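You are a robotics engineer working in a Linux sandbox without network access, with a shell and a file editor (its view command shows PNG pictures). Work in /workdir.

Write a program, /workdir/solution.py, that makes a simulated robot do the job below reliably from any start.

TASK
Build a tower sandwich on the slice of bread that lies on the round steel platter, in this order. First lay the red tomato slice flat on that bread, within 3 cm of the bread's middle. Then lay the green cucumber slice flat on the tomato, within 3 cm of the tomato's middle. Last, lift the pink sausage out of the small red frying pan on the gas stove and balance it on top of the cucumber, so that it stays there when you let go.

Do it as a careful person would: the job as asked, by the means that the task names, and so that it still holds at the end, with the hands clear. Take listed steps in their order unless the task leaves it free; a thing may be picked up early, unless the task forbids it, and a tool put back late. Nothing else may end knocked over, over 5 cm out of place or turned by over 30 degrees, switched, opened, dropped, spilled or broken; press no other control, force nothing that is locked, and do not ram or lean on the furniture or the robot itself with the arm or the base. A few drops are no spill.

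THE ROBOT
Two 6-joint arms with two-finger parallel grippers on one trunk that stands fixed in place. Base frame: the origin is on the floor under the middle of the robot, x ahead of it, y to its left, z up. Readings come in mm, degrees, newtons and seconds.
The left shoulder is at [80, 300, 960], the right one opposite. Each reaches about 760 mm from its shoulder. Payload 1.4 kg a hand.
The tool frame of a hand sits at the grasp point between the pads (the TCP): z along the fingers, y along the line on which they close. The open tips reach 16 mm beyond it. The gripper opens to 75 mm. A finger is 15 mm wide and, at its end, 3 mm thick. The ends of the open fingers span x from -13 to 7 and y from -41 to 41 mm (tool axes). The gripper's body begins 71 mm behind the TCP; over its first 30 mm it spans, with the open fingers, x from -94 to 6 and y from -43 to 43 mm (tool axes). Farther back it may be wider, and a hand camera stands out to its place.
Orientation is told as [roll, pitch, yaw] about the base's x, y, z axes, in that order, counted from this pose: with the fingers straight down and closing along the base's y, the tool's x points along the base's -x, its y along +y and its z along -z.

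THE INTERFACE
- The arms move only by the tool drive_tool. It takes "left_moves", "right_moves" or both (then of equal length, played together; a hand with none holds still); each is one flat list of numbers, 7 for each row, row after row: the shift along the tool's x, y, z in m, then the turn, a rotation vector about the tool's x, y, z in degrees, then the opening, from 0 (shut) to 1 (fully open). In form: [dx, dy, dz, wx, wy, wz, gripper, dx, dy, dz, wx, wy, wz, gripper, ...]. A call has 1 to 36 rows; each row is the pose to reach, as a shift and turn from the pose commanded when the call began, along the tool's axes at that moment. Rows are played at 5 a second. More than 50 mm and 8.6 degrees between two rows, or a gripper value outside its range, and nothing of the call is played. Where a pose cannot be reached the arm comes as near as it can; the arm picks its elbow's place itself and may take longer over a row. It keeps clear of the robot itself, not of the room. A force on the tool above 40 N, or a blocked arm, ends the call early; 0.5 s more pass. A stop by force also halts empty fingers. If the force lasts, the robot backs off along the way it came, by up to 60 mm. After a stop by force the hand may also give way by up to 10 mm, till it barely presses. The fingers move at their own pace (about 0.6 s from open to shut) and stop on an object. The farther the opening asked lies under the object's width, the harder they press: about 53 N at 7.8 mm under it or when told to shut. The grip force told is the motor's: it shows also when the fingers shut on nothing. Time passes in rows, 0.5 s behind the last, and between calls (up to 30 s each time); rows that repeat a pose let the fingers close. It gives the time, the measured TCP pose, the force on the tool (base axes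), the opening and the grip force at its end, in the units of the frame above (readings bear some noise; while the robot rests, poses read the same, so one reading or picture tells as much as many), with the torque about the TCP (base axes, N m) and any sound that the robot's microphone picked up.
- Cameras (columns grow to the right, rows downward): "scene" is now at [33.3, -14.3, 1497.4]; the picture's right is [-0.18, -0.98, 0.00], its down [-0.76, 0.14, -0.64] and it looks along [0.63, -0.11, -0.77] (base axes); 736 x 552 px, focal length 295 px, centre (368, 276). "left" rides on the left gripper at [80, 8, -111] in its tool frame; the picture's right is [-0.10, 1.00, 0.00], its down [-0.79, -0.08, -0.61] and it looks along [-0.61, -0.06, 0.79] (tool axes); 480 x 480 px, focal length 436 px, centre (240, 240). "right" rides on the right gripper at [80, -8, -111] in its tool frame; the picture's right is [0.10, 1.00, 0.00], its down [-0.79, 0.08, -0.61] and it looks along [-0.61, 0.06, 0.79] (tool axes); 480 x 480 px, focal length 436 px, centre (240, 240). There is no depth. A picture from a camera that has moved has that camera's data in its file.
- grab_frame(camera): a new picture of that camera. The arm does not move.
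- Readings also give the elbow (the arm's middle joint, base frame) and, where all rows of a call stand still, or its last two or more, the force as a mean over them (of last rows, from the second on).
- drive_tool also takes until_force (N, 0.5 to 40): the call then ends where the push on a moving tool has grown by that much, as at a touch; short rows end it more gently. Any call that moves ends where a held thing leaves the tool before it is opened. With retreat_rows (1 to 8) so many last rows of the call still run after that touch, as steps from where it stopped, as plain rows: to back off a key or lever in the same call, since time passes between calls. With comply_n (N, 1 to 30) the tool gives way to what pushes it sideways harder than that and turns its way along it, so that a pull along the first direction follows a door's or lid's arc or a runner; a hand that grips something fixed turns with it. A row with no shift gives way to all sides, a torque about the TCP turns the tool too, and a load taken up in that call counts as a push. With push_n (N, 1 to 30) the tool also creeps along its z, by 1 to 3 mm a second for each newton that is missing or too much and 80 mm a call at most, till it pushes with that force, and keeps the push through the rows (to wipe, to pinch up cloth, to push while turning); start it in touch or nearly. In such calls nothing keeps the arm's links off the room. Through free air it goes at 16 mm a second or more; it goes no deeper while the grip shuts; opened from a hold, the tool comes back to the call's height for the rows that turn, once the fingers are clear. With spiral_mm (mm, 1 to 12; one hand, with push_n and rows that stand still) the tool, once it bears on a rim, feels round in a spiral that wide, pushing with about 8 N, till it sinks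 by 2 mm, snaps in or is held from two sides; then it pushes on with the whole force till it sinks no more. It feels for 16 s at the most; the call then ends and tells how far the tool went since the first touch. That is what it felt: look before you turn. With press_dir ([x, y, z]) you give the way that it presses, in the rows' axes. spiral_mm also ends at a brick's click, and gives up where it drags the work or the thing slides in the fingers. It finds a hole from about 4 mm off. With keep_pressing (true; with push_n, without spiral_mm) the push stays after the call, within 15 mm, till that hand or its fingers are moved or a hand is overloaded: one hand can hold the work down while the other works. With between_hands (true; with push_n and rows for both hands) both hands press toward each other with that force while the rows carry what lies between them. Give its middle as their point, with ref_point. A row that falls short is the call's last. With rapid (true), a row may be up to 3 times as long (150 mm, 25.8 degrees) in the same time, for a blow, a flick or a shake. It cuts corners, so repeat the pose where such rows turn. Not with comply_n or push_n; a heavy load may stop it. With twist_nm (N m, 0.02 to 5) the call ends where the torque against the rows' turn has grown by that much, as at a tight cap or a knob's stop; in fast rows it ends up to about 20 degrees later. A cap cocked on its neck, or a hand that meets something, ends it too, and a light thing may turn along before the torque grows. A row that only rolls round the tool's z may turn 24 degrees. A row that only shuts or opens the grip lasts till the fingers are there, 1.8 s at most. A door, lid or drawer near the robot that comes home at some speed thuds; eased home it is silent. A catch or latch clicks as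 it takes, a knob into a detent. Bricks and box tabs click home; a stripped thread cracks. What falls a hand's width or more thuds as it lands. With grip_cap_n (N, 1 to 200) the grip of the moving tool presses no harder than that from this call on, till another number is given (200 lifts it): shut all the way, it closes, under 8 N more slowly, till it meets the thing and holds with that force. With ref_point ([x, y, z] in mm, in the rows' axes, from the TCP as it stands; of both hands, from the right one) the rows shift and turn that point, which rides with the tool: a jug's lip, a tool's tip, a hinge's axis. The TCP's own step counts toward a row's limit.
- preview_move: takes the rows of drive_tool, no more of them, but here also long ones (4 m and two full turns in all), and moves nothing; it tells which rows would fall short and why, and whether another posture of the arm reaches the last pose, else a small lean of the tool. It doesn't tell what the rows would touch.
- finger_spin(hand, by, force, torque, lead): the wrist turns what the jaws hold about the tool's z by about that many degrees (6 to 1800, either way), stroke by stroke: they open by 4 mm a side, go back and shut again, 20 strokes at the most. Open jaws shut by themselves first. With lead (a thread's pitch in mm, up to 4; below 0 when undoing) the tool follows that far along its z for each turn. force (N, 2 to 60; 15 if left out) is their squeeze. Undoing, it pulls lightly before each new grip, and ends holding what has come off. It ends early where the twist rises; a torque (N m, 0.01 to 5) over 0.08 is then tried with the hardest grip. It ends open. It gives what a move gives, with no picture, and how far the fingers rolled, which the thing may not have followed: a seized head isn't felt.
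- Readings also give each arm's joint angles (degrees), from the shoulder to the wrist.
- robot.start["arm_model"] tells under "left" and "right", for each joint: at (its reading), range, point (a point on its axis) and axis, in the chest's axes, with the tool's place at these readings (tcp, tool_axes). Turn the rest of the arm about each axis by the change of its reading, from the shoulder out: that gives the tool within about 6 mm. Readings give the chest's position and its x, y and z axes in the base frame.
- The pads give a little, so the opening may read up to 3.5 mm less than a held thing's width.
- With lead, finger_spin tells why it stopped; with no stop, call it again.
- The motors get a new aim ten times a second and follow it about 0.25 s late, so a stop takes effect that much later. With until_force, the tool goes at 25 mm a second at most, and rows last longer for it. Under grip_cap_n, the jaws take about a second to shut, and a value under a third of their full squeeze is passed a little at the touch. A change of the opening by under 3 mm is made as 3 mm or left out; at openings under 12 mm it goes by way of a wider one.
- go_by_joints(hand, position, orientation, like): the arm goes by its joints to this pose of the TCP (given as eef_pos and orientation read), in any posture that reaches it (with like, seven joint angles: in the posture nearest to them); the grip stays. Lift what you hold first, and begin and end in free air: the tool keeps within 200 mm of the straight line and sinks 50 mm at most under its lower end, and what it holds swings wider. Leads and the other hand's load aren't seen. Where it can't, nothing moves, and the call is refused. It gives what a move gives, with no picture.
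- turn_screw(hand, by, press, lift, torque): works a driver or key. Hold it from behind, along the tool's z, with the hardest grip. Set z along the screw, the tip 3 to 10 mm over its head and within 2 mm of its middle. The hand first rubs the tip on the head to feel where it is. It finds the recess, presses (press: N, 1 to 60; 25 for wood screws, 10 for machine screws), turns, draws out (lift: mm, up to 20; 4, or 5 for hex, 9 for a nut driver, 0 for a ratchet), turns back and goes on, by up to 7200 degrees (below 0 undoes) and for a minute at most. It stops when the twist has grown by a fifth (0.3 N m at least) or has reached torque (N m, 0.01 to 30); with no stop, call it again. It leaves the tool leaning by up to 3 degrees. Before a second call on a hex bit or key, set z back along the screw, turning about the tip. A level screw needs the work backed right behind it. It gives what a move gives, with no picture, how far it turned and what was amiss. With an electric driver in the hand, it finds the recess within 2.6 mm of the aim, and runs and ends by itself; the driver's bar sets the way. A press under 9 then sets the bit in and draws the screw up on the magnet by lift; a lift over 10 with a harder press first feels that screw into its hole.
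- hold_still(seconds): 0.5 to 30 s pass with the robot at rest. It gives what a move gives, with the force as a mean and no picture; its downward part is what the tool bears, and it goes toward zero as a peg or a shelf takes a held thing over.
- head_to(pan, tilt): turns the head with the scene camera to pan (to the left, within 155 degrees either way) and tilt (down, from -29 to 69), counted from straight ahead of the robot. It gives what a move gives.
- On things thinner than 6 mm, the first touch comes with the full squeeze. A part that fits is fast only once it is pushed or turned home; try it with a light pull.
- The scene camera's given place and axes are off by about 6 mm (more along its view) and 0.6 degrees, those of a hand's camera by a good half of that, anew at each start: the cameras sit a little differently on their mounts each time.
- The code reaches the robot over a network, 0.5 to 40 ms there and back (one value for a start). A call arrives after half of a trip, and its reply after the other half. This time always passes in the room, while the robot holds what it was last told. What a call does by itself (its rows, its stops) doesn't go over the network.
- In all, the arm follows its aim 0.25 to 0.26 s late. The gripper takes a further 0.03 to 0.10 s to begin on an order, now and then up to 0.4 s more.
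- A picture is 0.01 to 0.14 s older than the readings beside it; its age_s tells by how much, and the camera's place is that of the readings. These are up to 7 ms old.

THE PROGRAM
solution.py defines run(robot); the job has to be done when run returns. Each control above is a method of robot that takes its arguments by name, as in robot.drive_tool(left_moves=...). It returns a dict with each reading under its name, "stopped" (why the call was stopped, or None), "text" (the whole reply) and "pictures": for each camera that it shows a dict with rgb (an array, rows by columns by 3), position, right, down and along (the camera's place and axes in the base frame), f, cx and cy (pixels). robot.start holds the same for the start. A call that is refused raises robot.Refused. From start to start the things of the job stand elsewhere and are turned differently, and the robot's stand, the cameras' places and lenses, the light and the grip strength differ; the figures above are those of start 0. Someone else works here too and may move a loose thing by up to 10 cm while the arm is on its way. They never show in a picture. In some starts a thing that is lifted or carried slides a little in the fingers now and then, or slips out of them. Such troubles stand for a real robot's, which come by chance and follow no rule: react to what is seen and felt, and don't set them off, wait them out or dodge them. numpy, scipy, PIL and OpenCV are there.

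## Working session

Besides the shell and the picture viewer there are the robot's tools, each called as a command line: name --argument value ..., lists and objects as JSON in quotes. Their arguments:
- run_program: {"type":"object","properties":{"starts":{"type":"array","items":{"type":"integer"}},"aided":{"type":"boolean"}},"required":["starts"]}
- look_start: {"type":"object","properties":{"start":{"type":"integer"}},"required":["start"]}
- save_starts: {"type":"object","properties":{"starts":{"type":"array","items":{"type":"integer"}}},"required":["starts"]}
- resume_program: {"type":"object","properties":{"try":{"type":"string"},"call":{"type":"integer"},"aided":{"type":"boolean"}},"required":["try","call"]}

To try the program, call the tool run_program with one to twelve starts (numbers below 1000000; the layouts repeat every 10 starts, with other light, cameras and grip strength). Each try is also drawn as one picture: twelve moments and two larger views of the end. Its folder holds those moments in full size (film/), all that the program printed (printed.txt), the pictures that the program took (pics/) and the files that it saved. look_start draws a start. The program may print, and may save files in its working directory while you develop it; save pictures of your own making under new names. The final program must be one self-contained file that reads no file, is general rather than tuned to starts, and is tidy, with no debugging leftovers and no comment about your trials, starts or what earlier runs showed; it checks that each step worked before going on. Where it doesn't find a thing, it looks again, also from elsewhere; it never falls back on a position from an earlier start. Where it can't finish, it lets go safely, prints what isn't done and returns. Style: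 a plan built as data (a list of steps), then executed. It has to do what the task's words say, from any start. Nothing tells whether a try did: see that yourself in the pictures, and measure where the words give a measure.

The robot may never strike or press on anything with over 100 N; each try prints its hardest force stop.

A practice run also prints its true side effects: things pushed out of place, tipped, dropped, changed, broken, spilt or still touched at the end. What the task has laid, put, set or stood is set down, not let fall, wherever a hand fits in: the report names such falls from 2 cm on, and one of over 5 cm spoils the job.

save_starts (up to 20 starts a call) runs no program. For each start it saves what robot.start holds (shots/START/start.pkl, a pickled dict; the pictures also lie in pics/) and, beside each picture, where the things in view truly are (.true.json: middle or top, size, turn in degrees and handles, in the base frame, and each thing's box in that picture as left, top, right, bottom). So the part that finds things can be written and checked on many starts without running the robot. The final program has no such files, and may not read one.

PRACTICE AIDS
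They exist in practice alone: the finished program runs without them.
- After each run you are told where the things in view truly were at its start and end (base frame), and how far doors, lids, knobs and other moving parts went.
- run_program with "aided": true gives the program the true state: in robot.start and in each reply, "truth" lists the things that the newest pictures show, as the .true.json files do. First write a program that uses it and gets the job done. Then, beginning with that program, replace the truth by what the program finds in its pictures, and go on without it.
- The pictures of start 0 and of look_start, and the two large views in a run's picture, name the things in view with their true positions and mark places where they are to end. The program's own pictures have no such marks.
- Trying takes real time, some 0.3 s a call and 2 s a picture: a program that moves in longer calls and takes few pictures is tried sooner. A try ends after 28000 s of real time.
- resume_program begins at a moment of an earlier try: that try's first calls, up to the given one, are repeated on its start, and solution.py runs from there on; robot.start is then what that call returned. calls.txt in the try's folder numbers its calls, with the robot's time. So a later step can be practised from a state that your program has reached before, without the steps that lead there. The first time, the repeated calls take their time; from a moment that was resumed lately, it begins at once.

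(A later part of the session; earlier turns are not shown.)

```bash
cd /workdir/dev; cat p1_things.py p3_arm.py
```

```text
"""Builds a tower sandwich: tomato on the bread, cucumber on the tomato, sausage on the cucumber.

The head camera tells roughly where things are. The right hand's camera guides that hand to a thing,
and the fingertips find the surface under it by touch. Over the sandwich the two hand cameras, one
from above and one from the side, line the load up; it is let go without pressing, and then checked.

Lengths are in mm, angles in degrees, places in the base frame. A hand pose is the array
[x, y, z, yaw, tilt, lean]: with the last three at zero the fingers point down; tilt swings them
ahead, lean lifts one finger above the other.
"""
from contextlib import suppress
from dataclasses import dataclass, replace

import cv2
import numpy as np
from scipy.optimize import least_squares
from scipy.spatial.transform import Rotation

UP = np.array([0.0, 0.0, 1.0])


# ---------------------------------------------------------------- the things and the plan

@dataclass(frozen=True)
class Kind:
    """A thing's colour and shape: a flat core of half sides `core`, grown by `radius`.

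    The fingers hold it, without harm, at the opening `pinched`. From its mirror image in the steel
    a `pale` thing is told by its brightness, a vivid one by the least contrast at its `edge`.
    """
    name: str
    hue: tuple
    saturation: float
    radius: float
    height: float
    core: tuple = (0.0, 0.0)
    pinched: float = 0.0
    rolls: bool = False
    pale: bool = False
    edge: float = 0.0

    @property
    def width(self):
        return 2 * (self.radius + self.core[1])

    @property
    def half_length(self):
        return self.radius + self.core[0]

    def surface(self):
        """Points on the thing's outside, about its middle."""
        rings = [(1.0, -1.0), (1.0, 1.0)]
        if self.rolls:
            rings = [(np.cos(a), np.sin(a)) for a in np.linspace(-1.5, 1.5, 11)]
        around = heading(np.arange(4, 360, 8))
        return np.vstack([around * self.radius * spread + np.sign(around) * [*self.core, 0]
                          + UP * rise * self.height / 2 for spread, rise in rings])


BREAD = Kind("bread", (31, 66), 0.08, 23.5, 2.0, core=(30.3, 30.3), pale=True)
TOMATO = Kind("tomato slice", (0, 13), 0.27, 27.8, 8.0, pinched=54.0, edge=32.0)
CUCUMBER = Kind("cucumber slice", (58, 150), 0.11, 20.0, 6.0, pinched=39.9)
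SAUSAGE = Kind("sausage", (10.5, 25), 0.2, 9.5, 19.0, core=(30.5, 0.0), pinched=15.8, rolls=True)
JUG = Kind("jug", (-15, 4), 0.25, 32.0, 85.0)
FOOD = (BREAD, TOMATO, CUCUMBER, SAUSAGE)


@dataclass(frozen=True)
class Step:
    """Lay `thing` on `base`, with its middle at most `tolerance` from the middle of the base.

    It is let go `gap` above its base, so that the fingers do not press on the layers beneath.
    Once it lies right, later steps may nudge it up to `NUDGED_TOLERANCE` from that middle.
    """
    thing: Kind
    base: Kind
    tolerance: float
    gap: float


PLAN = [
    Step(TOMATO, BREAD, tolerance=22.0, gap=7.5),
    Step(CUCUMBER, TOMATO, tolerance=16.0, gap=6.0),
    Step(SAUSAGE, CUCUMBER, tolerance=15.0, gap=5.5),
]
NUDGED_TOLERANCE = 24.0

# Nominal sizes of the kitchenware; they give first guesses and room to keep, no more.
WORKTOP = 800.0
BOARD_TOP, BREAD_TOP = WORKTOP + 14, WORKTOP + 30
PLATTER_RIM, PLATTER_RADIUS = WORKTOP + 37, 112.0
STOVE_TOP, GRILL_TOP, BACK_ROW_TOP = WORKTOP + 70, WORKTOP + 150, WORKTOP + 330
PAN_FLOOR, PAN_RIM, PAN_RADIUS = WORKTOP + 93, WORKTOP + 130, 95.0
HANDLE_HEIGHT, HANDLE_END = WORKTOP + 137, 245.0
JUG_TOP, JUG_RADIUS = WORKTOP + 200, 60.0

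HOVER_GAP, LOOKING_GAP, RETURN_GAP = 34.0, 15.0, 4.0
STEEPEST_HOVER_VIEW = 42.0
DISTANT_VIEW_DOUBT = 28.0
MOST_TRIES = 15


class Trouble(Exception):
    """A part of a step did not work; the step may be tried again."""


def lying_on(kind):
    """The kinds that the plan lays over this one."""
    return [step.thing for index, step in enumerate(PLAN) if kind in [earlier.base for earlier in PLAN[:index + 1]]]


def stack_height(kind):
    """Height of the top of this kind in the finished sandwich."""
    return BREAD_TOP + sum(layer.height for layer in FOOD[1:FOOD.index(kind) + 1])


def heading(yaw):
    """Level unit vector(s) of the given yaw."""
    angle = np.radians(yaw)
    return np.stack([np.cos(angle), np.sin(angle), np.zeros_like(angle)], axis=-1)


def bearing(vector):
    return np.degrees(np.arctan2(vector[..., 1], vector[..., 0]))


def wrap(angle, period=360):
    return (angle + period / 2) % period - period / 2


def apart(a, b):
    """Level distance of two places."""
    return float(np.hypot(a[0] - b[0], a[1] - b[1]))


def grid(*axes):
    """Every combination of the given values, as one flat array for each axis."""
    return [values.ravel() for values in np.meshgrid(*axes)]

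# ---------------------------------------------------------------- the arms

FINGERS_DOWN = np.diag([-1.0, 1.0, -1.0])
FULL_OPENING, FINGER_STEP = 75.0, 3.2
LEAST_GRIP, FIRM_GRIP = 0.55, 2.2
HAND_CAMERA = np.array([80.0, 0.0, -111.0])


def make_poses(places, yaw, tilt, lean):
    angles = np.stack(np.broadcast_arrays(yaw, tilt, lean), axis=-1)
    return np.concatenate(np.broadcast_arrays(places, angles), axis=-1).astype(float)


def tool_axes(poses):
    """The tool's axes, as columns, at the given pose(s)."""
    angles = poses[..., [3, 5, 4]] * [1, 1, -1]
    return Rotation.from_euler("ZXY", angles, degrees=True).as_matrix() @ FINGERS_DOWN


def on_hand(poses, points):
    """Where these tool-frame points are at the given pose(s)."""
    return poses[..., None, :3] + points @ np.swapaxes(tool_axes(poses), -1, -2)


def shifted(poses, shift):
    return np.concatenate([poses[..., :3] + shift, poses[..., 3:]], axis=-1)


def raised(poses, rise, back=0.0):
    """Poses lifted in the plane of the pads; a tilted hand draws back by the share `back`."""
    yaw, tilt, lean = np.moveaxis(poses[..., 3:, None], -2, 0)
    way = (UP + np.tan(np.radians(lean)) * heading(yaw[..., 0] - 90)
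           - back * np.sin(np.radians(tilt)) * heading(yaw[..., 0]))
    return shifted(poses, rise * way)


def finger_corners(opening, side):
    """Tool-frame corners of one finger: its tip's two first, then those of its root."""
    inner = opening / 2
    return np.array([[7, inner + 2, 16], [-8, inner + 2, 16], [6, inner + 27, -60], [-90, inner + 27, -60],
                     [6, inner, -60], [-90, inner, -60]]) * [1, side, 1]


def hand_shape(opening):
    """Balls (x, y, z, radius in the tool frame) that outline the right hand and its camera."""
    edges = [((0, -4, -140, 8), (87, -9, -120, 8)), ((-44, 0, -125, 35), (-44, 0, -195, 45))]
    for side in (-1, 1):
        front, rear, front_root, rear_root = np.c_[finger_corners(opening, side)[:4], np.zeros(4)]
        edges += [(front, front_root), (rear, rear_root), (front_root, rear_root),
                  (front_root, (6, 43 * side, -100, 0)), (rear_root, (-94, 43 * side, -100, 0)),
                  ((2, 39 * side, -97, 4), (2, 0, -97, 4)), ((6, 43 * side, -100, 0), (-94, 43 * side, -100, 0))]
        edges += [((-94, 43 * side, back, 0), (-94, 0, back, 0)) for back in (-71, -100)]
    return np.vstack([np.linspace(a, b, 7) for a, b in edges] + [(87, -9, -120, 19)])


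class Linkage:
    """The arm's joints, to tell which poses it reaches."""
    JOINTS = [0, 1, 3, 4, 5, 6]
    ELBOW = 2

    def __init__(self, start, side):
        model = start["arm_model"][side]
        chest, axes = np.array(start["chest position"]), np.array(start["chest axes"])
        self.rest, self.limits, pivots, hinges = (np.array(model[key])[self.JOINTS]
                                                  for key in ("at", "range", "point", "axis"))
        self.pivots = chest + pivots @ axes
        self.hinges = hinges @ axes / np.linalg.norm(hinges, axis=1, keepdims=True)
        self.tcp = chest + np.array(model["tcp"]) @ axes
        self.tool = Rotation.from_matrix((np.array(model["tool_axes"]) @ axes).T).as_matrix()
        self.base = self.pivots[0] * [1, 1, 0]

    def forward(self, angles):
        """The TCP, the tool's axes and the Jacobian for each row of joint angles."""
        turn, shift = np.tile(np.eye(3), (len(angles), 1, 1)), np.zeros((len(angles), 3))
        pivots, hinges = [], []
        for pivot, hinge, change in zip(self.pivots, self.hinges, np.radians(angles - self.rest).T):
            pivots.append(turn @ pivot + shift)
            hinges.append(turn @ hinge)
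            turn = turn @ Rotation.from_rotvec(change[:, None] * hinge).as_matrix()
            shift = pivots[-1] - turn @ pivot
        tcp = turn @ self.tcp + shift
        jacobian = np.concatenate([np.cross(hinges, tcp - np.array(pivots)), 200 * np.array(hinges)], axis=2)
        return tcp, turn @ self.tool, jacobian.transpose(1, 2, 0)

    def reaches(self, poses, spare):
        """Which poses are reached with `spare` degrees left in each joint and a bent elbow."""
        low, high = self.limits[:, 0] + spare, self.limits[:, 1] - spare
        low[self.ELBOW] = 15 + 3.5 * spare
        angles = np.tile(self.rest, (len(poses), 1))
        angles[:, 0] += self.hinges[0, 2] * (bearing(poses[:, :3] - self.base) - bearing(self.tcp - self.base))
        wanted = tool_axes(poses)
        for _ in range(16):
            tcp, tool, jacobian = self.forward(angles)
            twist = Rotation.from_matrix(wanted @ tool.transpose(0, 2, 1)).as_rotvec()
            error = np.c_[poses[:, :3] - tcp, 200 * twist]
            transposed = jacobian.transpose(0, 2, 1)
            step = np.linalg.solve(transposed @ jacobian + 100 * np.eye(6), transposed @ error[..., None])[..., 0]
            step /= np.maximum(1, 2.5 * np.abs(step).max(axis=1, keepdims=True))
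            angles = np.clip(angles + np.degrees(step), low, high)
        return np.linalg.norm(error, axis=1) < 1


class Arm:
    """Drives one arm. `aim` is the pose last commanded, `pose` the one last measured.

    `make_way` is called when the robot tells that the other arm is in the way.
    """

    def __init__(self, robot, side, make_way=lambda: None):
        self.robot, self.side, self.make_way = robot, side, make_way
        self.linkage = Linkage(robot.start, side)
        self.base = self.linkage.base
        self.read(robot.start)
        self.aim, self.opening = self.pose, FULL_OPENING

    def read(self, reply):
        turn = Rotation.from_euler("xyz", reply[f"{self.side}_orientation"], degrees=True)
        yaw, lean, pitch = turn.as_euler("ZXY", degrees=True)
        self.pose = np.array([*reply[f"{self.side}_eef_pos"], yaw, -pitch, lean])
        self.width, self.squeeze = reply[f"{self.side}_width"], reply[f"{self.side}_gripper_force"]

    def azimuth(self, places):
        return bearing(places[..., :3] - self.base)

    def drive(self, *path, stride=30.0, rest=0, restarts=3):
        """Moves the aim through these poses, and rests there for `rest` rows.

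        A soft thing that gives between the fingers may be reported lost; while they feel it, the move goes on.
        """
        poses = [self.aim]
        for pose in path:
            change = np.abs(pose - poses[-1])
            rows = max(np.linalg.norm(change[:3]) / stride, change[3:].sum() / 8, 1)
            poses += list(np.linspace(poses[-1], pose, int(np.ceil(rows)) + 1)[1:])
        poses = np.array(poses[1:] + poses[-1:] * rest)
        for batch in np.array_split(poses, int(np.ceil(len(poses) / 36))):
            axes = tool_axes(self.aim)
            rows = np.c_[(batch[:, :3] - self.aim[:3]) @ axes / 1000,
                         Rotation.from_matrix(axes.T @ tool_axes(batch)).as_rotvec(degrees=True),
                         np.full(len(batch), self.opening / FULL_OPENING)]
            reply = self.robot.drive_tool(**{f"{self.side}_moves": rows.ravel().tolist()})
            self.read(reply)
            self.aim = batch[-1]
            if reply["stopped"] or "out of reach" in reply["text"]:
                self.aim = self.pose
            if "left the tool" in (reply["stopped"] or "") and self.squeeze >= LEAST_GRIP and restarts:
                reached = np.linalg.norm(poses - self.pose, axis=1).argmin()
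                return self.drive(*poses[reached:], stride=stride, restarts=restarts - 1)
            if reply["stopped"]:
                raise Trouble(reply["stopped"].split(";")[0])
            if "other arm" in reply["text"]:
                self.make_way()

    def set_opening(self, opening, rest=2):
        """Moves the fingers alone; a call that is stopped is repeated."""
        aim, self.opening = self.aim, float(np.clip(opening, 0, FULL_OPENING))
        for _ in range(2):
            with suppress(Trouble):
                return self.drive(aim, rest=rest)

    def pinch(self, kind):
        """Closes the fingers on a soft thing, only as far as it takes to hold it; tells if they do."""
        for steps in (3, 2, 1, 0):
            self.set_opening(kind.pinched + steps * FINGER_STEP)
            if self.squeeze > FIRM_GRIP:
                break
        # Fingers that overshoot come back with the next call, so only that one tells how they hold.
        self.set_opening(self.opening)
        return any(self.holds() for _ in range(2)) and self.width < kind.pinched + 2 * FINGER_STEP

    def holds(self):
        """Whether the fingers feel something between them; if several readings deny it, they close a step more."""
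        for closing in (0, 0, 0, FINGER_STEP):
            if self.squeeze < LEAST_GRIP:
                self.set_opening(self.opening - closing)
        return self.squeeze >= LEAST_GRIP and self.width > FINGER_STEP

    def descend(self, pose, beyond=0.0):
        """Lowers the hand in small steps to this pose, or up to `beyond` past it; tells if it was stopped.

        A stopped hand is left resting lightly on what it met. The farther the arm is stretched,
        the longer the hand may stick even in free air.
        """
        self.drive(self.aim + raised(pose, np.clip(self.pose[2] - pose[2], 5, 16)) - self.pose)
        lowest, patience = pose[2] - beyond, 3 + apart(pose, self.base) / 62
        trail = [(self.aim[2], self.pose[2])]
        while self.pose[2] > lowest + 0.7 and len(trail) < 30:
            drift = raised(pose, self.pose[2] - pose[2]) - self.pose
            steering = 0.6 if self.pose[2] > pose[2] + 5 or not beyond else 0.2
            step = np.clip(self.pose[2] - lowest, 1.5, 3.0)
            self.drive(raised(self.aim + steering * drift * [1, 1, 0, 0, 0, 0], -step))
            trail.append((self.aim[2], self.pose[2]))
            earlier = np.array([entry for entry in trail if entry[0] > self.aim[2] + patience - 0.5])
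            lag = self.pose[2] - self.aim[2]
            if len(earlier) and self.pose[2] > earlier[:, 1].min() - 2 and lag > patience / 2:
                free_lag = np.clip(np.median(earlier[:, 1] - earlier[:, 0]), 2.5, lag)
                self.drive(raised(self.aim, lag - free_lag + 0.5))
                return True
        return False

    def touch_down(self, pose):
        """Sets the fingertips lightly on the hard surface near this pose."""
        if not self.descend(pose, beyond=24):
            raise Trouble("the fingers met nothing where they should have touched down")

    def ease_down(self, pose):
        """Lowers the hand to this pose in free air; it backs off if it meets anything."""
        if self.descend(pose):
            self.drive(raised(self.aim, 5))

    def drawn_in(self, azimuth, tilt=0.0):
        """Pose(s) near the arm's foot and high above the worktop."""
        return make_poses(self.base + 235 * heading(azimuth) + UP * 1020, azimuth, tilt, 0.0)

    def swing(self, azimuth, tilt=0.0):
        """Turns the drawn-in arm to this azimuth."""
        self.drive(*self.drawn_in(np.linspace(self.azimuth(self.aim), azimuth, 10)[1:], tilt), rest=1)
```

```bash
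cd /workdir/dev; cat p5_cook.py
```

```text
# ---------------------------------------------------------------- planning the hand's poses

def pinch_point(tilt):
    """The spot between the fingertips, in the tool frame, that belongs over a thing's middle."""
    return np.stack(np.broadcast_arrays(np.minimum(tilt / 6, 6.0), 0.0, 16.0), axis=-1)


def opening_for(kind):
    return min(kind.width + 28, FULL_OPENING)


def hovering(poses, kind):
    """Poses just clear of the thing, from which the fingers go down round it."""
    return raised(poses, 28 + kind.height, back=0.6)


def lowest_tip(poses, opening):
    """Height of the lowest corner of the fingertips."""
    tips = np.vstack([finger_corners(opening, side)[:2] for side in (-1, 1)])
    return on_hand(poses, tips)[..., 2].min(axis=-1)


def on_surface(place, height, yaw, tilt, lean, opening):
    """Poses with the pinch point over this place and the lower fingertip at this height."""
    poses = make_poses(place, yaw, tilt, lean)
    poses = shifted(poses, -(tool_axes(poses) @ pinch_point(poses[:, 4])[..., None])[..., 0])
    return raised(poses, height - lowest_tip(poses, opening)[:, None])


def looking_at(place, yaw, tilt, lean, slant, distance):
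    """Poses whose camera has this place `distance` away, `slant` degrees off the fingers' direction."""
    sight = HAND_CAMERA + distance[:, None] * heading(slant + 90)[..., [0, 2, 1]]
    poses = make_poses(place, yaw, tilt, lean)
    return shifted(poses, -(tool_axes(poses) @ sight[..., None])[..., 0])


class Planner:
    """Chooses poses and paths that the arm reaches and that keep clear of the kitchen."""

    def __init__(self, arm, kitchen):
        self.arm, self.kitchen = arm, kitchen

    def ranked(self, poses, cost, kind, opening, foot):
        """Indices of the workable poses for a thing that rests at the height `foot`, the best first."""
        kitchen, shape = self.kitchen, hand_shape(opening)
        room = np.minimum(kitchen.clearance(poses, shape, FOOD, floor=0),
                          kitchen.clearance(poses, shape[shape[:, 3] > 0], FOOD, floor=BOARD_TOP))
        indices = np.flatnonzero(room > 4)
        beneath = [other for other, seen in kitchen.things.items() if other is kind or seen.top < foot + 5]
        cost = cost + 2 * (18 - np.minimum(room, kitchen.clearance(poses, shape, beneath, floor=0))).clip(0)
        if len(indices):
            both = np.vstack([poses[indices], hovering(poses[indices], kind)])
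            easy, fair, possible = (self.arm.linkage.reaches(both, spare).reshape(2, -1).all(axis=0)
                                    for spare in (6, 4, 2))
            cost[indices] += 8 * ~easy + 16 * ~fair
            indices = indices[possible]
        return indices[np.argsort(cost[indices])]

    def grip(self, seen, goal, shunned=(), like=None):
        """A pose for taking the thing, such that the hand can lay it at `goal` as it lay.

        It is turned other than the grips in `shunned` where it can be, and much as `like` if given.
        """
        kind, natural = seen.kind, self.arm.azimuth(seen.middle)
        yaws, tilts, leans, shorts = natural + np.arange(-90, 91, 10), np.arange(0, 46, 3), [0], [0]
        if kind.rolls:
            askew = np.add.outer([-180, 0, 180], [-45, -32, -20, -10, -5, 0, 5, 10, 20, 32, 45]).ravel()
            yaws = natural + wrap(seen.yaw - natural, 180) + askew
            yaws = yaws[np.abs(yaws - natural) < 110]
            tilts, leans, shorts = np.arange(0, 64, 3), [-16, -8, 0, 8, 16], [-4, 3, 10]
        yaw, tilt, lean, short = grid(yaws, tilts, leans, shorts)
        # A slice slips out ahead of tilted fingers unless they take it a little beyond its middle.
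        beyond = tilt / 8 * (not kind.rolls) - short
        poses = on_surface(seen.middle + beyond[:, None] * heading(yaw), seen.foot, yaw, tilt, lean, opening_for(kind))
        cost = (tilt + 0.05 * lean ** 2 + 0.12 * np.abs(yaw - natural) + 0.2 * (short + 4) ** 2
                + 0.04 * kind.rolls * wrap(yaw - seen.yaw, 180) ** 2)
        if like is not None:
            cost += np.abs(poses[:, 3:] - like[3:]) @ [1.0, 1.5, 1.0]
        for earlier in shunned:
            cost += 30 * (np.abs(wrap(yaw - earlier[3], 180)) < 35) * (not kind.rolls)
        hopeless = set()
        for pose in poses[self.ranked(poses, cost, kind, opening_for(kind), seen.foot)]:
            if tuple(pose[4:]) not in hopeless:
                with suppress(Trouble):
                    self.lay(kind, goal + 25 * heading(self.arm.azimuth(goal)), pose)
                    return pose
                hopeless.add(tuple(pose[4:]))
        raise Trouble(f"the hand has no way to take the {kind.name} where it lies")

    def lay(self, kind, goal, grip, leeway=0):
        """A pose for setting a thing down on `goal`, tilted at most `leeway` more than its `grip`."""
        turn, extra = grid(np.arange(-72, 73, 6), np.arange(0, leeway + 1, 3))
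        poses = on_surface(goal, goal[2], self.arm.azimuth(goal) + turn, grip[4] + extra, grip[5], kind.width)
        order = self.ranked(poses, 0.4 * np.abs(turn) + 10 * extra, kind, kind.width + 20, goal[2])
        if not len(order):
            raise Trouble(f"the hand has no way to lay the {kind.name} down")
        return poses[order[0]]

    def viewpoint(self, seen, yaw, balls):
        """A pose, turned by about this yaw, from which the hand camera sees the thing well."""
        turn, tilt, slant, distance = grid(np.arange(-60, 61, 20), np.arange(0, 46, 5), [17, 22, 27],
                                           np.arange(210, 430, 30))
        poses = looking_at(seen.middle, yaw + turn, tilt, 0.0, slant, distance)
        cameras = on_hand(poses, HAND_CAMERA[None])[:, 0]
        outline = (seen.middle - cameras)[:, None] + seen.kind.half_length * heading(np.arange(0, 360, 45))
        outline = outline @ tool_axes(poses)
        fit = ((np.degrees(np.arctan2(-outline[..., 0], outline[..., 2])).min(axis=1) > 11.5)
               & (tilt + slant < 62) & (self.kitchen.clearance(poses, balls) > 18))
        if fit.any():
            fit[fit] = self.arm.linkage.reaches(poses[fit], 4)
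        if not fit.any():
            raise Trouble(f"the hand camera has no view of the {seen.kind.name}")
        cost = (distance + 3 * np.abs(tilt - 8) + 2 * np.abs(turn) - 2 * slant
                + 60 * (5 - self.kitchen.sight_room(cameras, seen)).clip(0))
        return poses[fit][cost[fit].argmin()]

    def side_view(self, place):
        """A pose from which the left hand's camera sees this place from low down on its left."""
        yaw, distance = grid([-65, -75, -55, -85, -45, -95], np.array([355, 335, 380, 315]))
        poses = looking_at(place, yaw, 41.0, 0.0, 21.0, distance)
        fit = self.arm.linkage.reaches(poses, 3) & (self.kitchen.clearance(poses, hand_shape(FULL_OPENING)) > 20)
        if not fit.any():
            raise Trouble("the left hand has no view of the sandwich")
        return poses[fit][0]

    def path(self, goal, balls):
        """A low way round the arm's foot to this pose, rising over whatever stands between."""
        arm, start = self.arm, self.arm.pose
        count = int(max(np.linalg.norm(goal[:3] - start[:3]) / 20, np.abs(goal[3:] - start[3:]).sum() / 6)) + 3
        share = np.linspace(0, 1, count)
        poses = np.linspace(start, goal, count)
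        outward = heading(np.linspace(arm.azimuth(start), arm.azimuth(goal), count))
        radius = np.linspace(apart(start, arm.base), apart(goal, arm.base), count)
        ends = self.kitchen.clearance(np.array([start, goal]), balls) - 2
        margin = np.minimum(25, np.minimum(ends[0] + 6 * np.arange(count), ends[1] + 6 * np.arange(count)[::-1]))
        rises = np.arange(0, 220, 7.0)
        bulge = np.minimum(1, 4 * np.minimum(share, 1 - share))
        slopes = 18 * np.abs(np.subtract.outer(np.arange(count), np.arange(count)))
        options = []
        for pull in (0, 25, 50, 80, 120, 180, -40, -80):
            poses[:, :2] = (arm.base + (radius - pull * bulge)[:, None] * outward)[:, :2]
            lifted = shifted(np.repeat(poses[:, None], len(rises), axis=1), rises[:, None] * UP)
            clear = self.kitchen.clearance(lifted.reshape(-1, 6), balls).reshape(count, -1) >= margin[:, None]
            rise = (rises[clear.argmax(axis=1)] - slopes).max(axis=1)
            path = shifted(poses, rise[:, None] * UP)
            if (self.kitchen.clearance(path, balls) >= margin - 3).all() and arm.linkage.reaches(path[1:-1], 1).all():
                toward_edge = max(0, min(start[0], goal[0]) - 25 - path[:, 0].min())
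                options.append((rise.max() + 0.25 * abs(pull) + 2 * toward_edge, path))
                if rise.max() < 15:
                    break
        if not options:
            raise Trouble("the arm has no clear way to its goal")
        return [*min(options, key=lambda option: option[0])[1], goal]


# ---------------------------------------------------------------- doing the job

def offset(view, upper, lower):
    """The way from the middle of the lower thing to that of the upper, taking this one to rest on it."""
    return view.at_height(upper, lower.top + upper.kind.height / 2).middle - lower.middle


@dataclass
class Load:
    """What the hand holds, how it was taken, and where its middle is in the tool frame."""
    kind: Kind
    grip: np.ndarray
    middle: np.ndarray

    def seen_at(self, pose):
        """Where the load should be when the hand has this pose."""
        return Sighting(self.kind, on_hand(pose, self.middle[None])[0], pose[3], spread=np.eye(3) * 5.0 ** 2)


class Cook:
    """The right hand does the work; the left one lends its camera for a view from the side."""
    HEAD_POSES = ((-18, 52), (-40, 60), (5, 45))
    SEARCH_AZIMUTHS = (-35, 0, 35)
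    SECOND_LOOKS = (0, 30, -30)
    PARKED_RIGHT, PARKED_LEFT = -88, 68

    def __init__(self, robot):
        self.robot = robot
        self.arm, self.left_arm = Arm(robot, "right", make_way=self.move_left_hand), Arm(robot, "left")
        self.kitchen = Kitchen(self.arm.base)
        self.planner, self.left_planner = Planner(self.arm, self.kitchen), Planner(self.left_arm, self.kitchen)
        self.things = self.kitchen.things
        self.load = self.watched = None
        self.trail = [self.arm.pose]
        self.done, self.offsets = set(), {}
        self.failed_grips = []

    # ---- moving

    def outline(self):
        """Balls round the hand and what it holds."""
        if self.load is None:
            return hand_shape(self.arm.width)
        kind, grip = self.load.kind, self.load.grip
        surface = Rotation.from_rotvec(UP * np.radians(grip[3])).apply(kind.surface()[::5])
        held = self.load.middle + surface @ tool_axes(grip)
        return np.vstack([hand_shape(self.arm.width), np.c_[held, np.zeros(len(held))]])

    def travel(self, goal):
        lag = self.arm.aim - self.arm.pose
        self.trail = self.planner.path(goal, self.outline())
        shares = np.linspace(1, 0, len(self.trail))
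        self.arm.drive(*[pose + share * lag for pose, share in zip(self.trail, shares)][1:], rest=1)
        self.check_load()

    def back_out(self):
        """Goes back the way that the hand last came."""
        reached = np.linalg.norm(self.trail - self.arm.pose, axis=1).argmin()
        self.arm.drive(*self.trail[reached::-1], rest=1)

    def park(self):
        """Takes the working hand up and out of the head camera's view."""
        arm = self.arm
        if arm.pose[2] < 990 or apart(arm.pose, arm.base) > 300:
            goal = arm.drawn_in(np.clip(arm.azimuth(arm.pose), -40, 30))
            try:
                self.travel(goal)
            except Trouble:
                self.back_out()
                self.travel(goal)
        if abs(arm.azimuth(arm.aim) - self.PARKED_RIGHT) > 1:
            arm.swing(self.PARKED_RIGHT)

    def move_left_hand(self, place=None):
        """Puts the left hand's camera on this place or, without one, parks that hand; failing that, it stays."""
        arm, planner = self.left_arm, self.left_planner
        self.kitchen.lookout = None
        with suppress(Trouble):
            goal = arm.drawn_in(self.PARKED_LEFT) if place is None else planner.side_view(place)
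            arm.drive(*planner.path(goal, hand_shape(FULL_OPENING))[1:], rest=1)
            self.watched = place
        self.kitchen.lookout = arm.pose

    def check_load(self):
        if self.load and not self.arm.holds():
            raise Trouble(f"the {self.load.kind.name} slipped out of the hand")

    # ---- looking

    def picture(self, camera):
        return View(self.robot.grab_frame(camera=camera)["pictures"][camera])

    def view_from(self, arm):
        view = self.picture(arm.side)
        for side in (-1, 1):
            view.hidden |= view.shadow_of(on_hand(arm.pose, finger_corners(arm.width, side)))
        return view

    def view_of(self, kind, yaw):
        """Brings the working hand's camera near a thing and takes a picture."""
        self.travel(self.planner.viewpoint(self.things[kind], yaw, self.outline()))
        return self.view_from(self.arm)

    def search_views(self):
        """Views of the worktop with their slack in height: from the head, then from the hand, then near the bread."""
        for pan, tilt in self.HEAD_POSES:
            self.robot.head_to(pan=pan, tilt=tilt)
            yield self.picture("scene"), 3
        self.move_left_hand()
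        for azimuth in self.SEARCH_AZIMUTHS:
            self.arm.swing(azimuth, tilt=8.0)
            yield self.view_from(self.arm), 15
        if BREAD in self.things and self.kitchen.pan is not None:
            for turn in (-40, 40):
                yield self.view_of(BREAD, self.arm.azimuth(self.things[BREAD].middle) + turn), 40

    def survey(self, step):
        """Looks from one place after another till all that the step needs is found."""
        wanted = [kind for kind in (*FOOD, JUG) if not (self.is_stacked(kind) and kind in self.things)]
        needed = {BREAD, step.thing, step.base}
        if self.kitchen.pan is None:
            # The arm has to keep clear of the pan's handle, and the pan is known by the sausage in it.
            needed.add(SAUSAGE)
        self.park()
        for view, height_slack in self.search_views():
            for kind in list(wanted):
                seen = self.kitchen.recognise(view, kind, height_slack)
                if seen:
                    self.things[kind] = seen
                    wanted.remove(kind)
            if needed.issubset(self.things):
                return self.park()
        raise Trouble("not found: " + ", ".join(kind.name for kind in needed.difference(self.things)))

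    def is_stacked(self, kind):
        return kind is BREAD or any(step.thing is kind for step in self.done)

    def look_for(self, view, kind, slack, within):
        """The best sighting of a thing near where it was last seen; one far from there has to be a clear one."""
        guess = self.things[kind].middle.copy()
        if self.is_stacked(kind):
            guess[2] = stack_height(kind) - kind.height / 2
        found = view.find(kind, guess, slack, within, lying_on(kind))
        return next((seen for seen in found if seen.match > 0.7 or apart(seen.middle, guess) < 50), None)

    def sight(self, view, kind, slack, within):
        """Looks for a thing with the working hand's camera, and notes where it is now."""
        seen = self.look_for(view, kind, slack, within)
        if seen:
            self.kitchen.note(view, seen)
        return seen

    def approach(self, kind, yaw):
        """Brings the hand camera near a thing, from one side or another, till it sees the thing."""
        for turn in self.SECOND_LOOKS:
            if self.sight(self.view_of(kind, yaw + turn), kind, (60, 60), 130):
                return
        self.lose(kind)

    def lose(self, kind):
        self.kitchen.misses.append(self.things.pop(kind))
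        self.done -= {step for step in PLAN if step.thing is kind}
        raise Trouble(f"the {kind.name} is not where it was seen")

    def infer(self, view, step, lower):
        """A layer whose outline is hard to make out: it lies on `lower` as it last did, if its colour shows there."""
        if lower and step in self.done:
            expected = replace(lower, kind=step.thing, middle=lower.middle + self.offsets[step])
            if view.shows_traces_of(expected):
                return expected
        return None

    def find_layer(self, view, kind, within=130, merit=0.75):
        """A layer of the sandwich by its own outline or, if that has less merit, by that of the layer beneath."""
        seen = self.look_for(view, kind, (60, 25), within)
        for step in PLAN:
            if step.thing is kind and not (seen and seen.merit > merit):
                seen = self.infer(view, step, self.look_for(view, step.base, (60, 25), within)) or seen
        return seen

    def judge(self, view, steps):
        """Notes, from the bread up, which of these steps hold; returns the layers that the view shows."""
        layers = {BREAD: self.sight(view, BREAD, (60, 15), 130)}
        for step in steps:
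            upper, lower = self.sight(view, step.thing, (60, 15), 130), layers[step.base]
            if upper and lower:
                self.offsets[step] = offset(view, upper, lower)
                tolerance = NUDGED_TOLERANCE if step in self.done else step.tolerance
                lies_right = np.hypot(*self.offsets[step][:2]) <= tolerance
                (self.done.add if lies_right else self.done.discard)(step)
            layers[step.thing] = upper or self.infer(view, step, lower)
        return layers

    def inspect(self, step, yaw):
        """Whether the step's thing is seen to lie on its base; earlier steps are checked again."""
        self.arm.set_opening(FULL_OPENING, rest=0)
        for turn in self.SECOND_LOOKS:
            layers = self.judge(self.view_of(BREAD, yaw + turn), PLAN[:PLAN.index(step) + 1])
            if layers[step.thing] and layers[step.base]:
                return step in self.done
        self.lose(step.base if layers[step.thing] else step.thing)

    # ---- taking and laying

    def pick_up(self, kind, goal):
        arm = self.arm
        arm.set_opening(opening_for(kind), rest=0)
        self.approach(kind, arm.azimuth(self.things[kind].middle))
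        grip = self.planner.grip(self.things[kind], goal, self.failed_grips)
        self.failed_grips.append(grip)
        if grip[4] > STEEPEST_HOVER_VIEW:
            self.approach(kind, grip[3])
        else:
            self.travel(hovering(grip, kind))
            if not self.sight(self.view_from(arm), kind, (15, 30), 30):
                raise Trouble(f"the {kind.name} is no longer under the hand")
        seen = self.things[kind]
        grip = self.planner.grip(seen, goal, like=grip)
        if np.abs(hovering(grip, kind) - arm.pose).max() > 12:
            self.travel(hovering(grip, kind))
        beneath = [other for other in FOOD[:FOOD.index(kind)] if self.kitchen.lies_near(other, seen.middle, 1)]
        if BREAD in beneath:
            foot = BREAD_TOP + sum(layer.height for layer in beneath[1:])
            arm.ease_down(raised(grip, foot + 2 - seen.foot))
        else:
            arm.touch_down(grip)
            if self.kitchen.on_platter(grip):
                # The platter's side slopes, so fingers that are nearly shut get further down.
                arm.set_opening(kind.width + 8)
                arm.touch_down(grip)
            arm.drive(raised(arm.aim, (kind.pinched - arm.width) / 2 * abs(np.sin(np.radians(grip[5])))))
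        if not arm.pinch(kind):
            raise Trouble(f"the fingers did not close on the {kind.name}")
        middle = np.append(seen.middle[:2], lowest_tip(arm.pose, arm.width) + kind.height / 2)
        self.load = Load(kind, arm.pose, (middle - arm.pose[:3]) @ tool_axes(arm.pose) * [1, 0, 1])
        if not (self.kitchen.on_stove(middle) or self.kitchen.on_platter(middle)):
            self.kitchen.vacated.append(middle - UP * kind.height / 2)
        del self.things[kind]
        self.failed_grips.clear()
        self.lift(kind)
        self.check_load()

    def lift(self, kind):
        """Rises from a surface to where the hand may travel."""
        low = self.arm.aim
        self.arm.drive(raised(low, 22), raised(hovering(low, kind), 6), stride=10, rest=1)

    def hover_over(self, base):
        """Brings the load over `base`; returns the hand's turn, a gauge, and the base as seen from the side."""
        arm, load = self.arm, self.load
        for _ in range(3):
            pose = self.planner.lay(load.kind, self.top_of(base), load.grip, leeway=6)
            pose[:2] += (self.things[base].middle - load.seen_at(pose).middle)[:2]
            self.travel(raised(pose, HOVER_GAP, back=0.3))
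            gauge, side_view = Gauge(pose[:3]), self.view_from(self.left_arm)
            from_side = self.find_layer(side_view, base, merit=0)
            self.gauge_from_side(gauge, side_view, from_side)
            self.gauge_from_above(gauge, base, within=130)
            shift = (gauge.position() - pose[:3]) * [1, 1, 0]
            self.things[base].middle = self.things[base].middle + shift
            if len(gauge.readings) == 3 and np.linalg.norm(shift) < 25:
                break
        if len(gauge.readings) == 1:
            self.lose(base)
        return pose[3:], gauge, from_side

    def gauge_from_side(self, gauge, view, base):
        held = view.find_held(self.load.seen_at(self.arm.pose), 60)
        if held and base:
            gauge.note("side", self.arm.pose, held, base)

    def gauge_from_above(self, gauge, base, within):
        view, expected = self.view_from(self.arm), self.load.seen_at(self.arm.pose)
        seen = self.find_layer(view, base, within)
        if seen:
            held = view.find_held(expected, 14) or expected
            gauge.note("above", self.arm.pose, replace(held, middle=(held.middle + expected.middle) / 2), seen)

    def check_base(self, base):
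        """Makes sure that `base` has not left the layer beneath it."""
        for step in [step for step in self.done if step.thing is base]:
            view = self.view_from(self.arm)
            upper, lower = self.find_layer(view, base), self.look_for(view, step.base, (60, 25), 130)
            if upper and lower and np.hypot(*offset(view, upper, lower)[:2]) > NUDGED_TOLERANCE:
                self.done.discard(step)
                raise Trouble(f"the {base.name} has left the {step.base.name}")

    def lay(self, step):
        """Lines the load up just over the middle of its base, and lets it go without pressing on anything."""
        base = step.base
        turn, gauge, from_side = self.hover_over(base)
        self.check_base(base)
        for _ in range(3):
            before = gauge.position()
            self.arm.ease_down(np.append(before + UP * LOOKING_GAP, turn))
            self.gauge_from_side(gauge, self.view_from(self.left_arm), from_side)
            self.gauge_from_above(gauge, base, within=45)
            if np.linalg.norm(gauge.position() - before) < 5:
                break
        # A round thing tips forward and rolls a little to the right as it is let go.
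        allowance = step.thing.rolls * (3.2 * heading(turn[0] + 90) - 2 * heading(turn[0]))
        self.set_down(np.append(gauge.position() + allowance + UP * step.gap, turn))

    def put_aside(self):
        """Sets the load down where it was taken or, if that was on the platter, on a free spot."""
        kind, pose = self.load.kind, self.load.grip
        if self.kitchen.on_platter(pose):
            pose = self.planner.lay(kind, self.kitchen.free_spot(), pose, leeway=6)
        self.travel(hovering(pose, kind))
        self.set_down(raised(pose, RETURN_GAP))

    def set_down(self, pose):
        """Lowers the load to this pose, lets go and rises."""
        arm, load = self.arm, self.load
        arm.ease_down(pose)
        self.check_load()
        self.things[load.kind], self.load = load.seen_at(arm.pose), None
        arm.set_opening(load.kind.width + 6, rest=4)
        arm.set_opening(load.kind.width + 18, rest=20 if load.kind.rolls else 2)
        self.lift(load.kind)

    def top_of(self, kind):
        return np.append(self.things[kind].middle[:2], stack_height(kind))

    def carry_out(self, step):
        self.done &= set(PLAN[:PLAN.index(step)])
        self.survey(step)
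        goal = self.top_of(step.base)
        if self.watched is None or apart(self.watched, goal) > 45:
            self.move_left_hand(goal)
        if apart(self.things[step.thing].middle, goal) < 45 and self.inspect(step, self.arm.azimuth(goal)):
            return
        for kind in lying_on(step.thing)[::-1]:
            if any(self.kitchen.lies_near(kind, place, step.thing.radius)
                   for place in (goal, self.things[step.thing].middle) if self.kitchen.on_platter(place)):
                self.pick_up(kind, self.kitchen.free_spot())
                self.put_aside()
        self.pick_up(step.thing, goal)
        self.lay(step)
        if not self.inspect(step, self.arm.pose[3]):
            raise Trouble(f"the {step.thing.name} is not in its place on the {step.base.name}")

    def let_go(self):
        """Puts back what the hand still holds, and lifts the open hand off whatever it touches."""
        arm = self.arm
        with suppress(Trouble, self.robot.Refused):
            arm.drive(arm.aim, rest=2)
            self.check_load()
            if self.load:
                return self.put_aside()
        self.load = None
        with suppress(Trouble, self.robot.Refused):
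            arm.set_opening(max(arm.opening, arm.width + 18))
            room = self.kitchen.clearance(arm.pose[None], self.outline(), floor=BOARD_TOP)[0]
            if room < 15 or self.kitchen.in_pan(arm.pose):
                arm.drive(raised(arm.aim, 30, back=0.45), stride=10)


def run(robot):
    cook = Cook(robot)
    cook.left_arm.swing(cook.PARKED_LEFT)
    for _ in range(MOST_TRIES):
        step = next((step for step in PLAN if step not in cook.done), None)
        if step is None:
            break
        try:
            cook.carry_out(step)
            print(f"The {step.thing.name} lies on the {step.base.name}.")
        except (Trouble, robot.Refused) as trouble:
            print(f"Trouble with the {step.thing.name}: {trouble}.")
            cook.let_go()
    with suppress(Trouble, robot.Refused):
        cook.park()
        cook.move_left_hand()
    for step in PLAN:
        if step not in cook.done:
            print(f"Not done: the {step.thing.name} does not lie on the {step.base.name}.")
```

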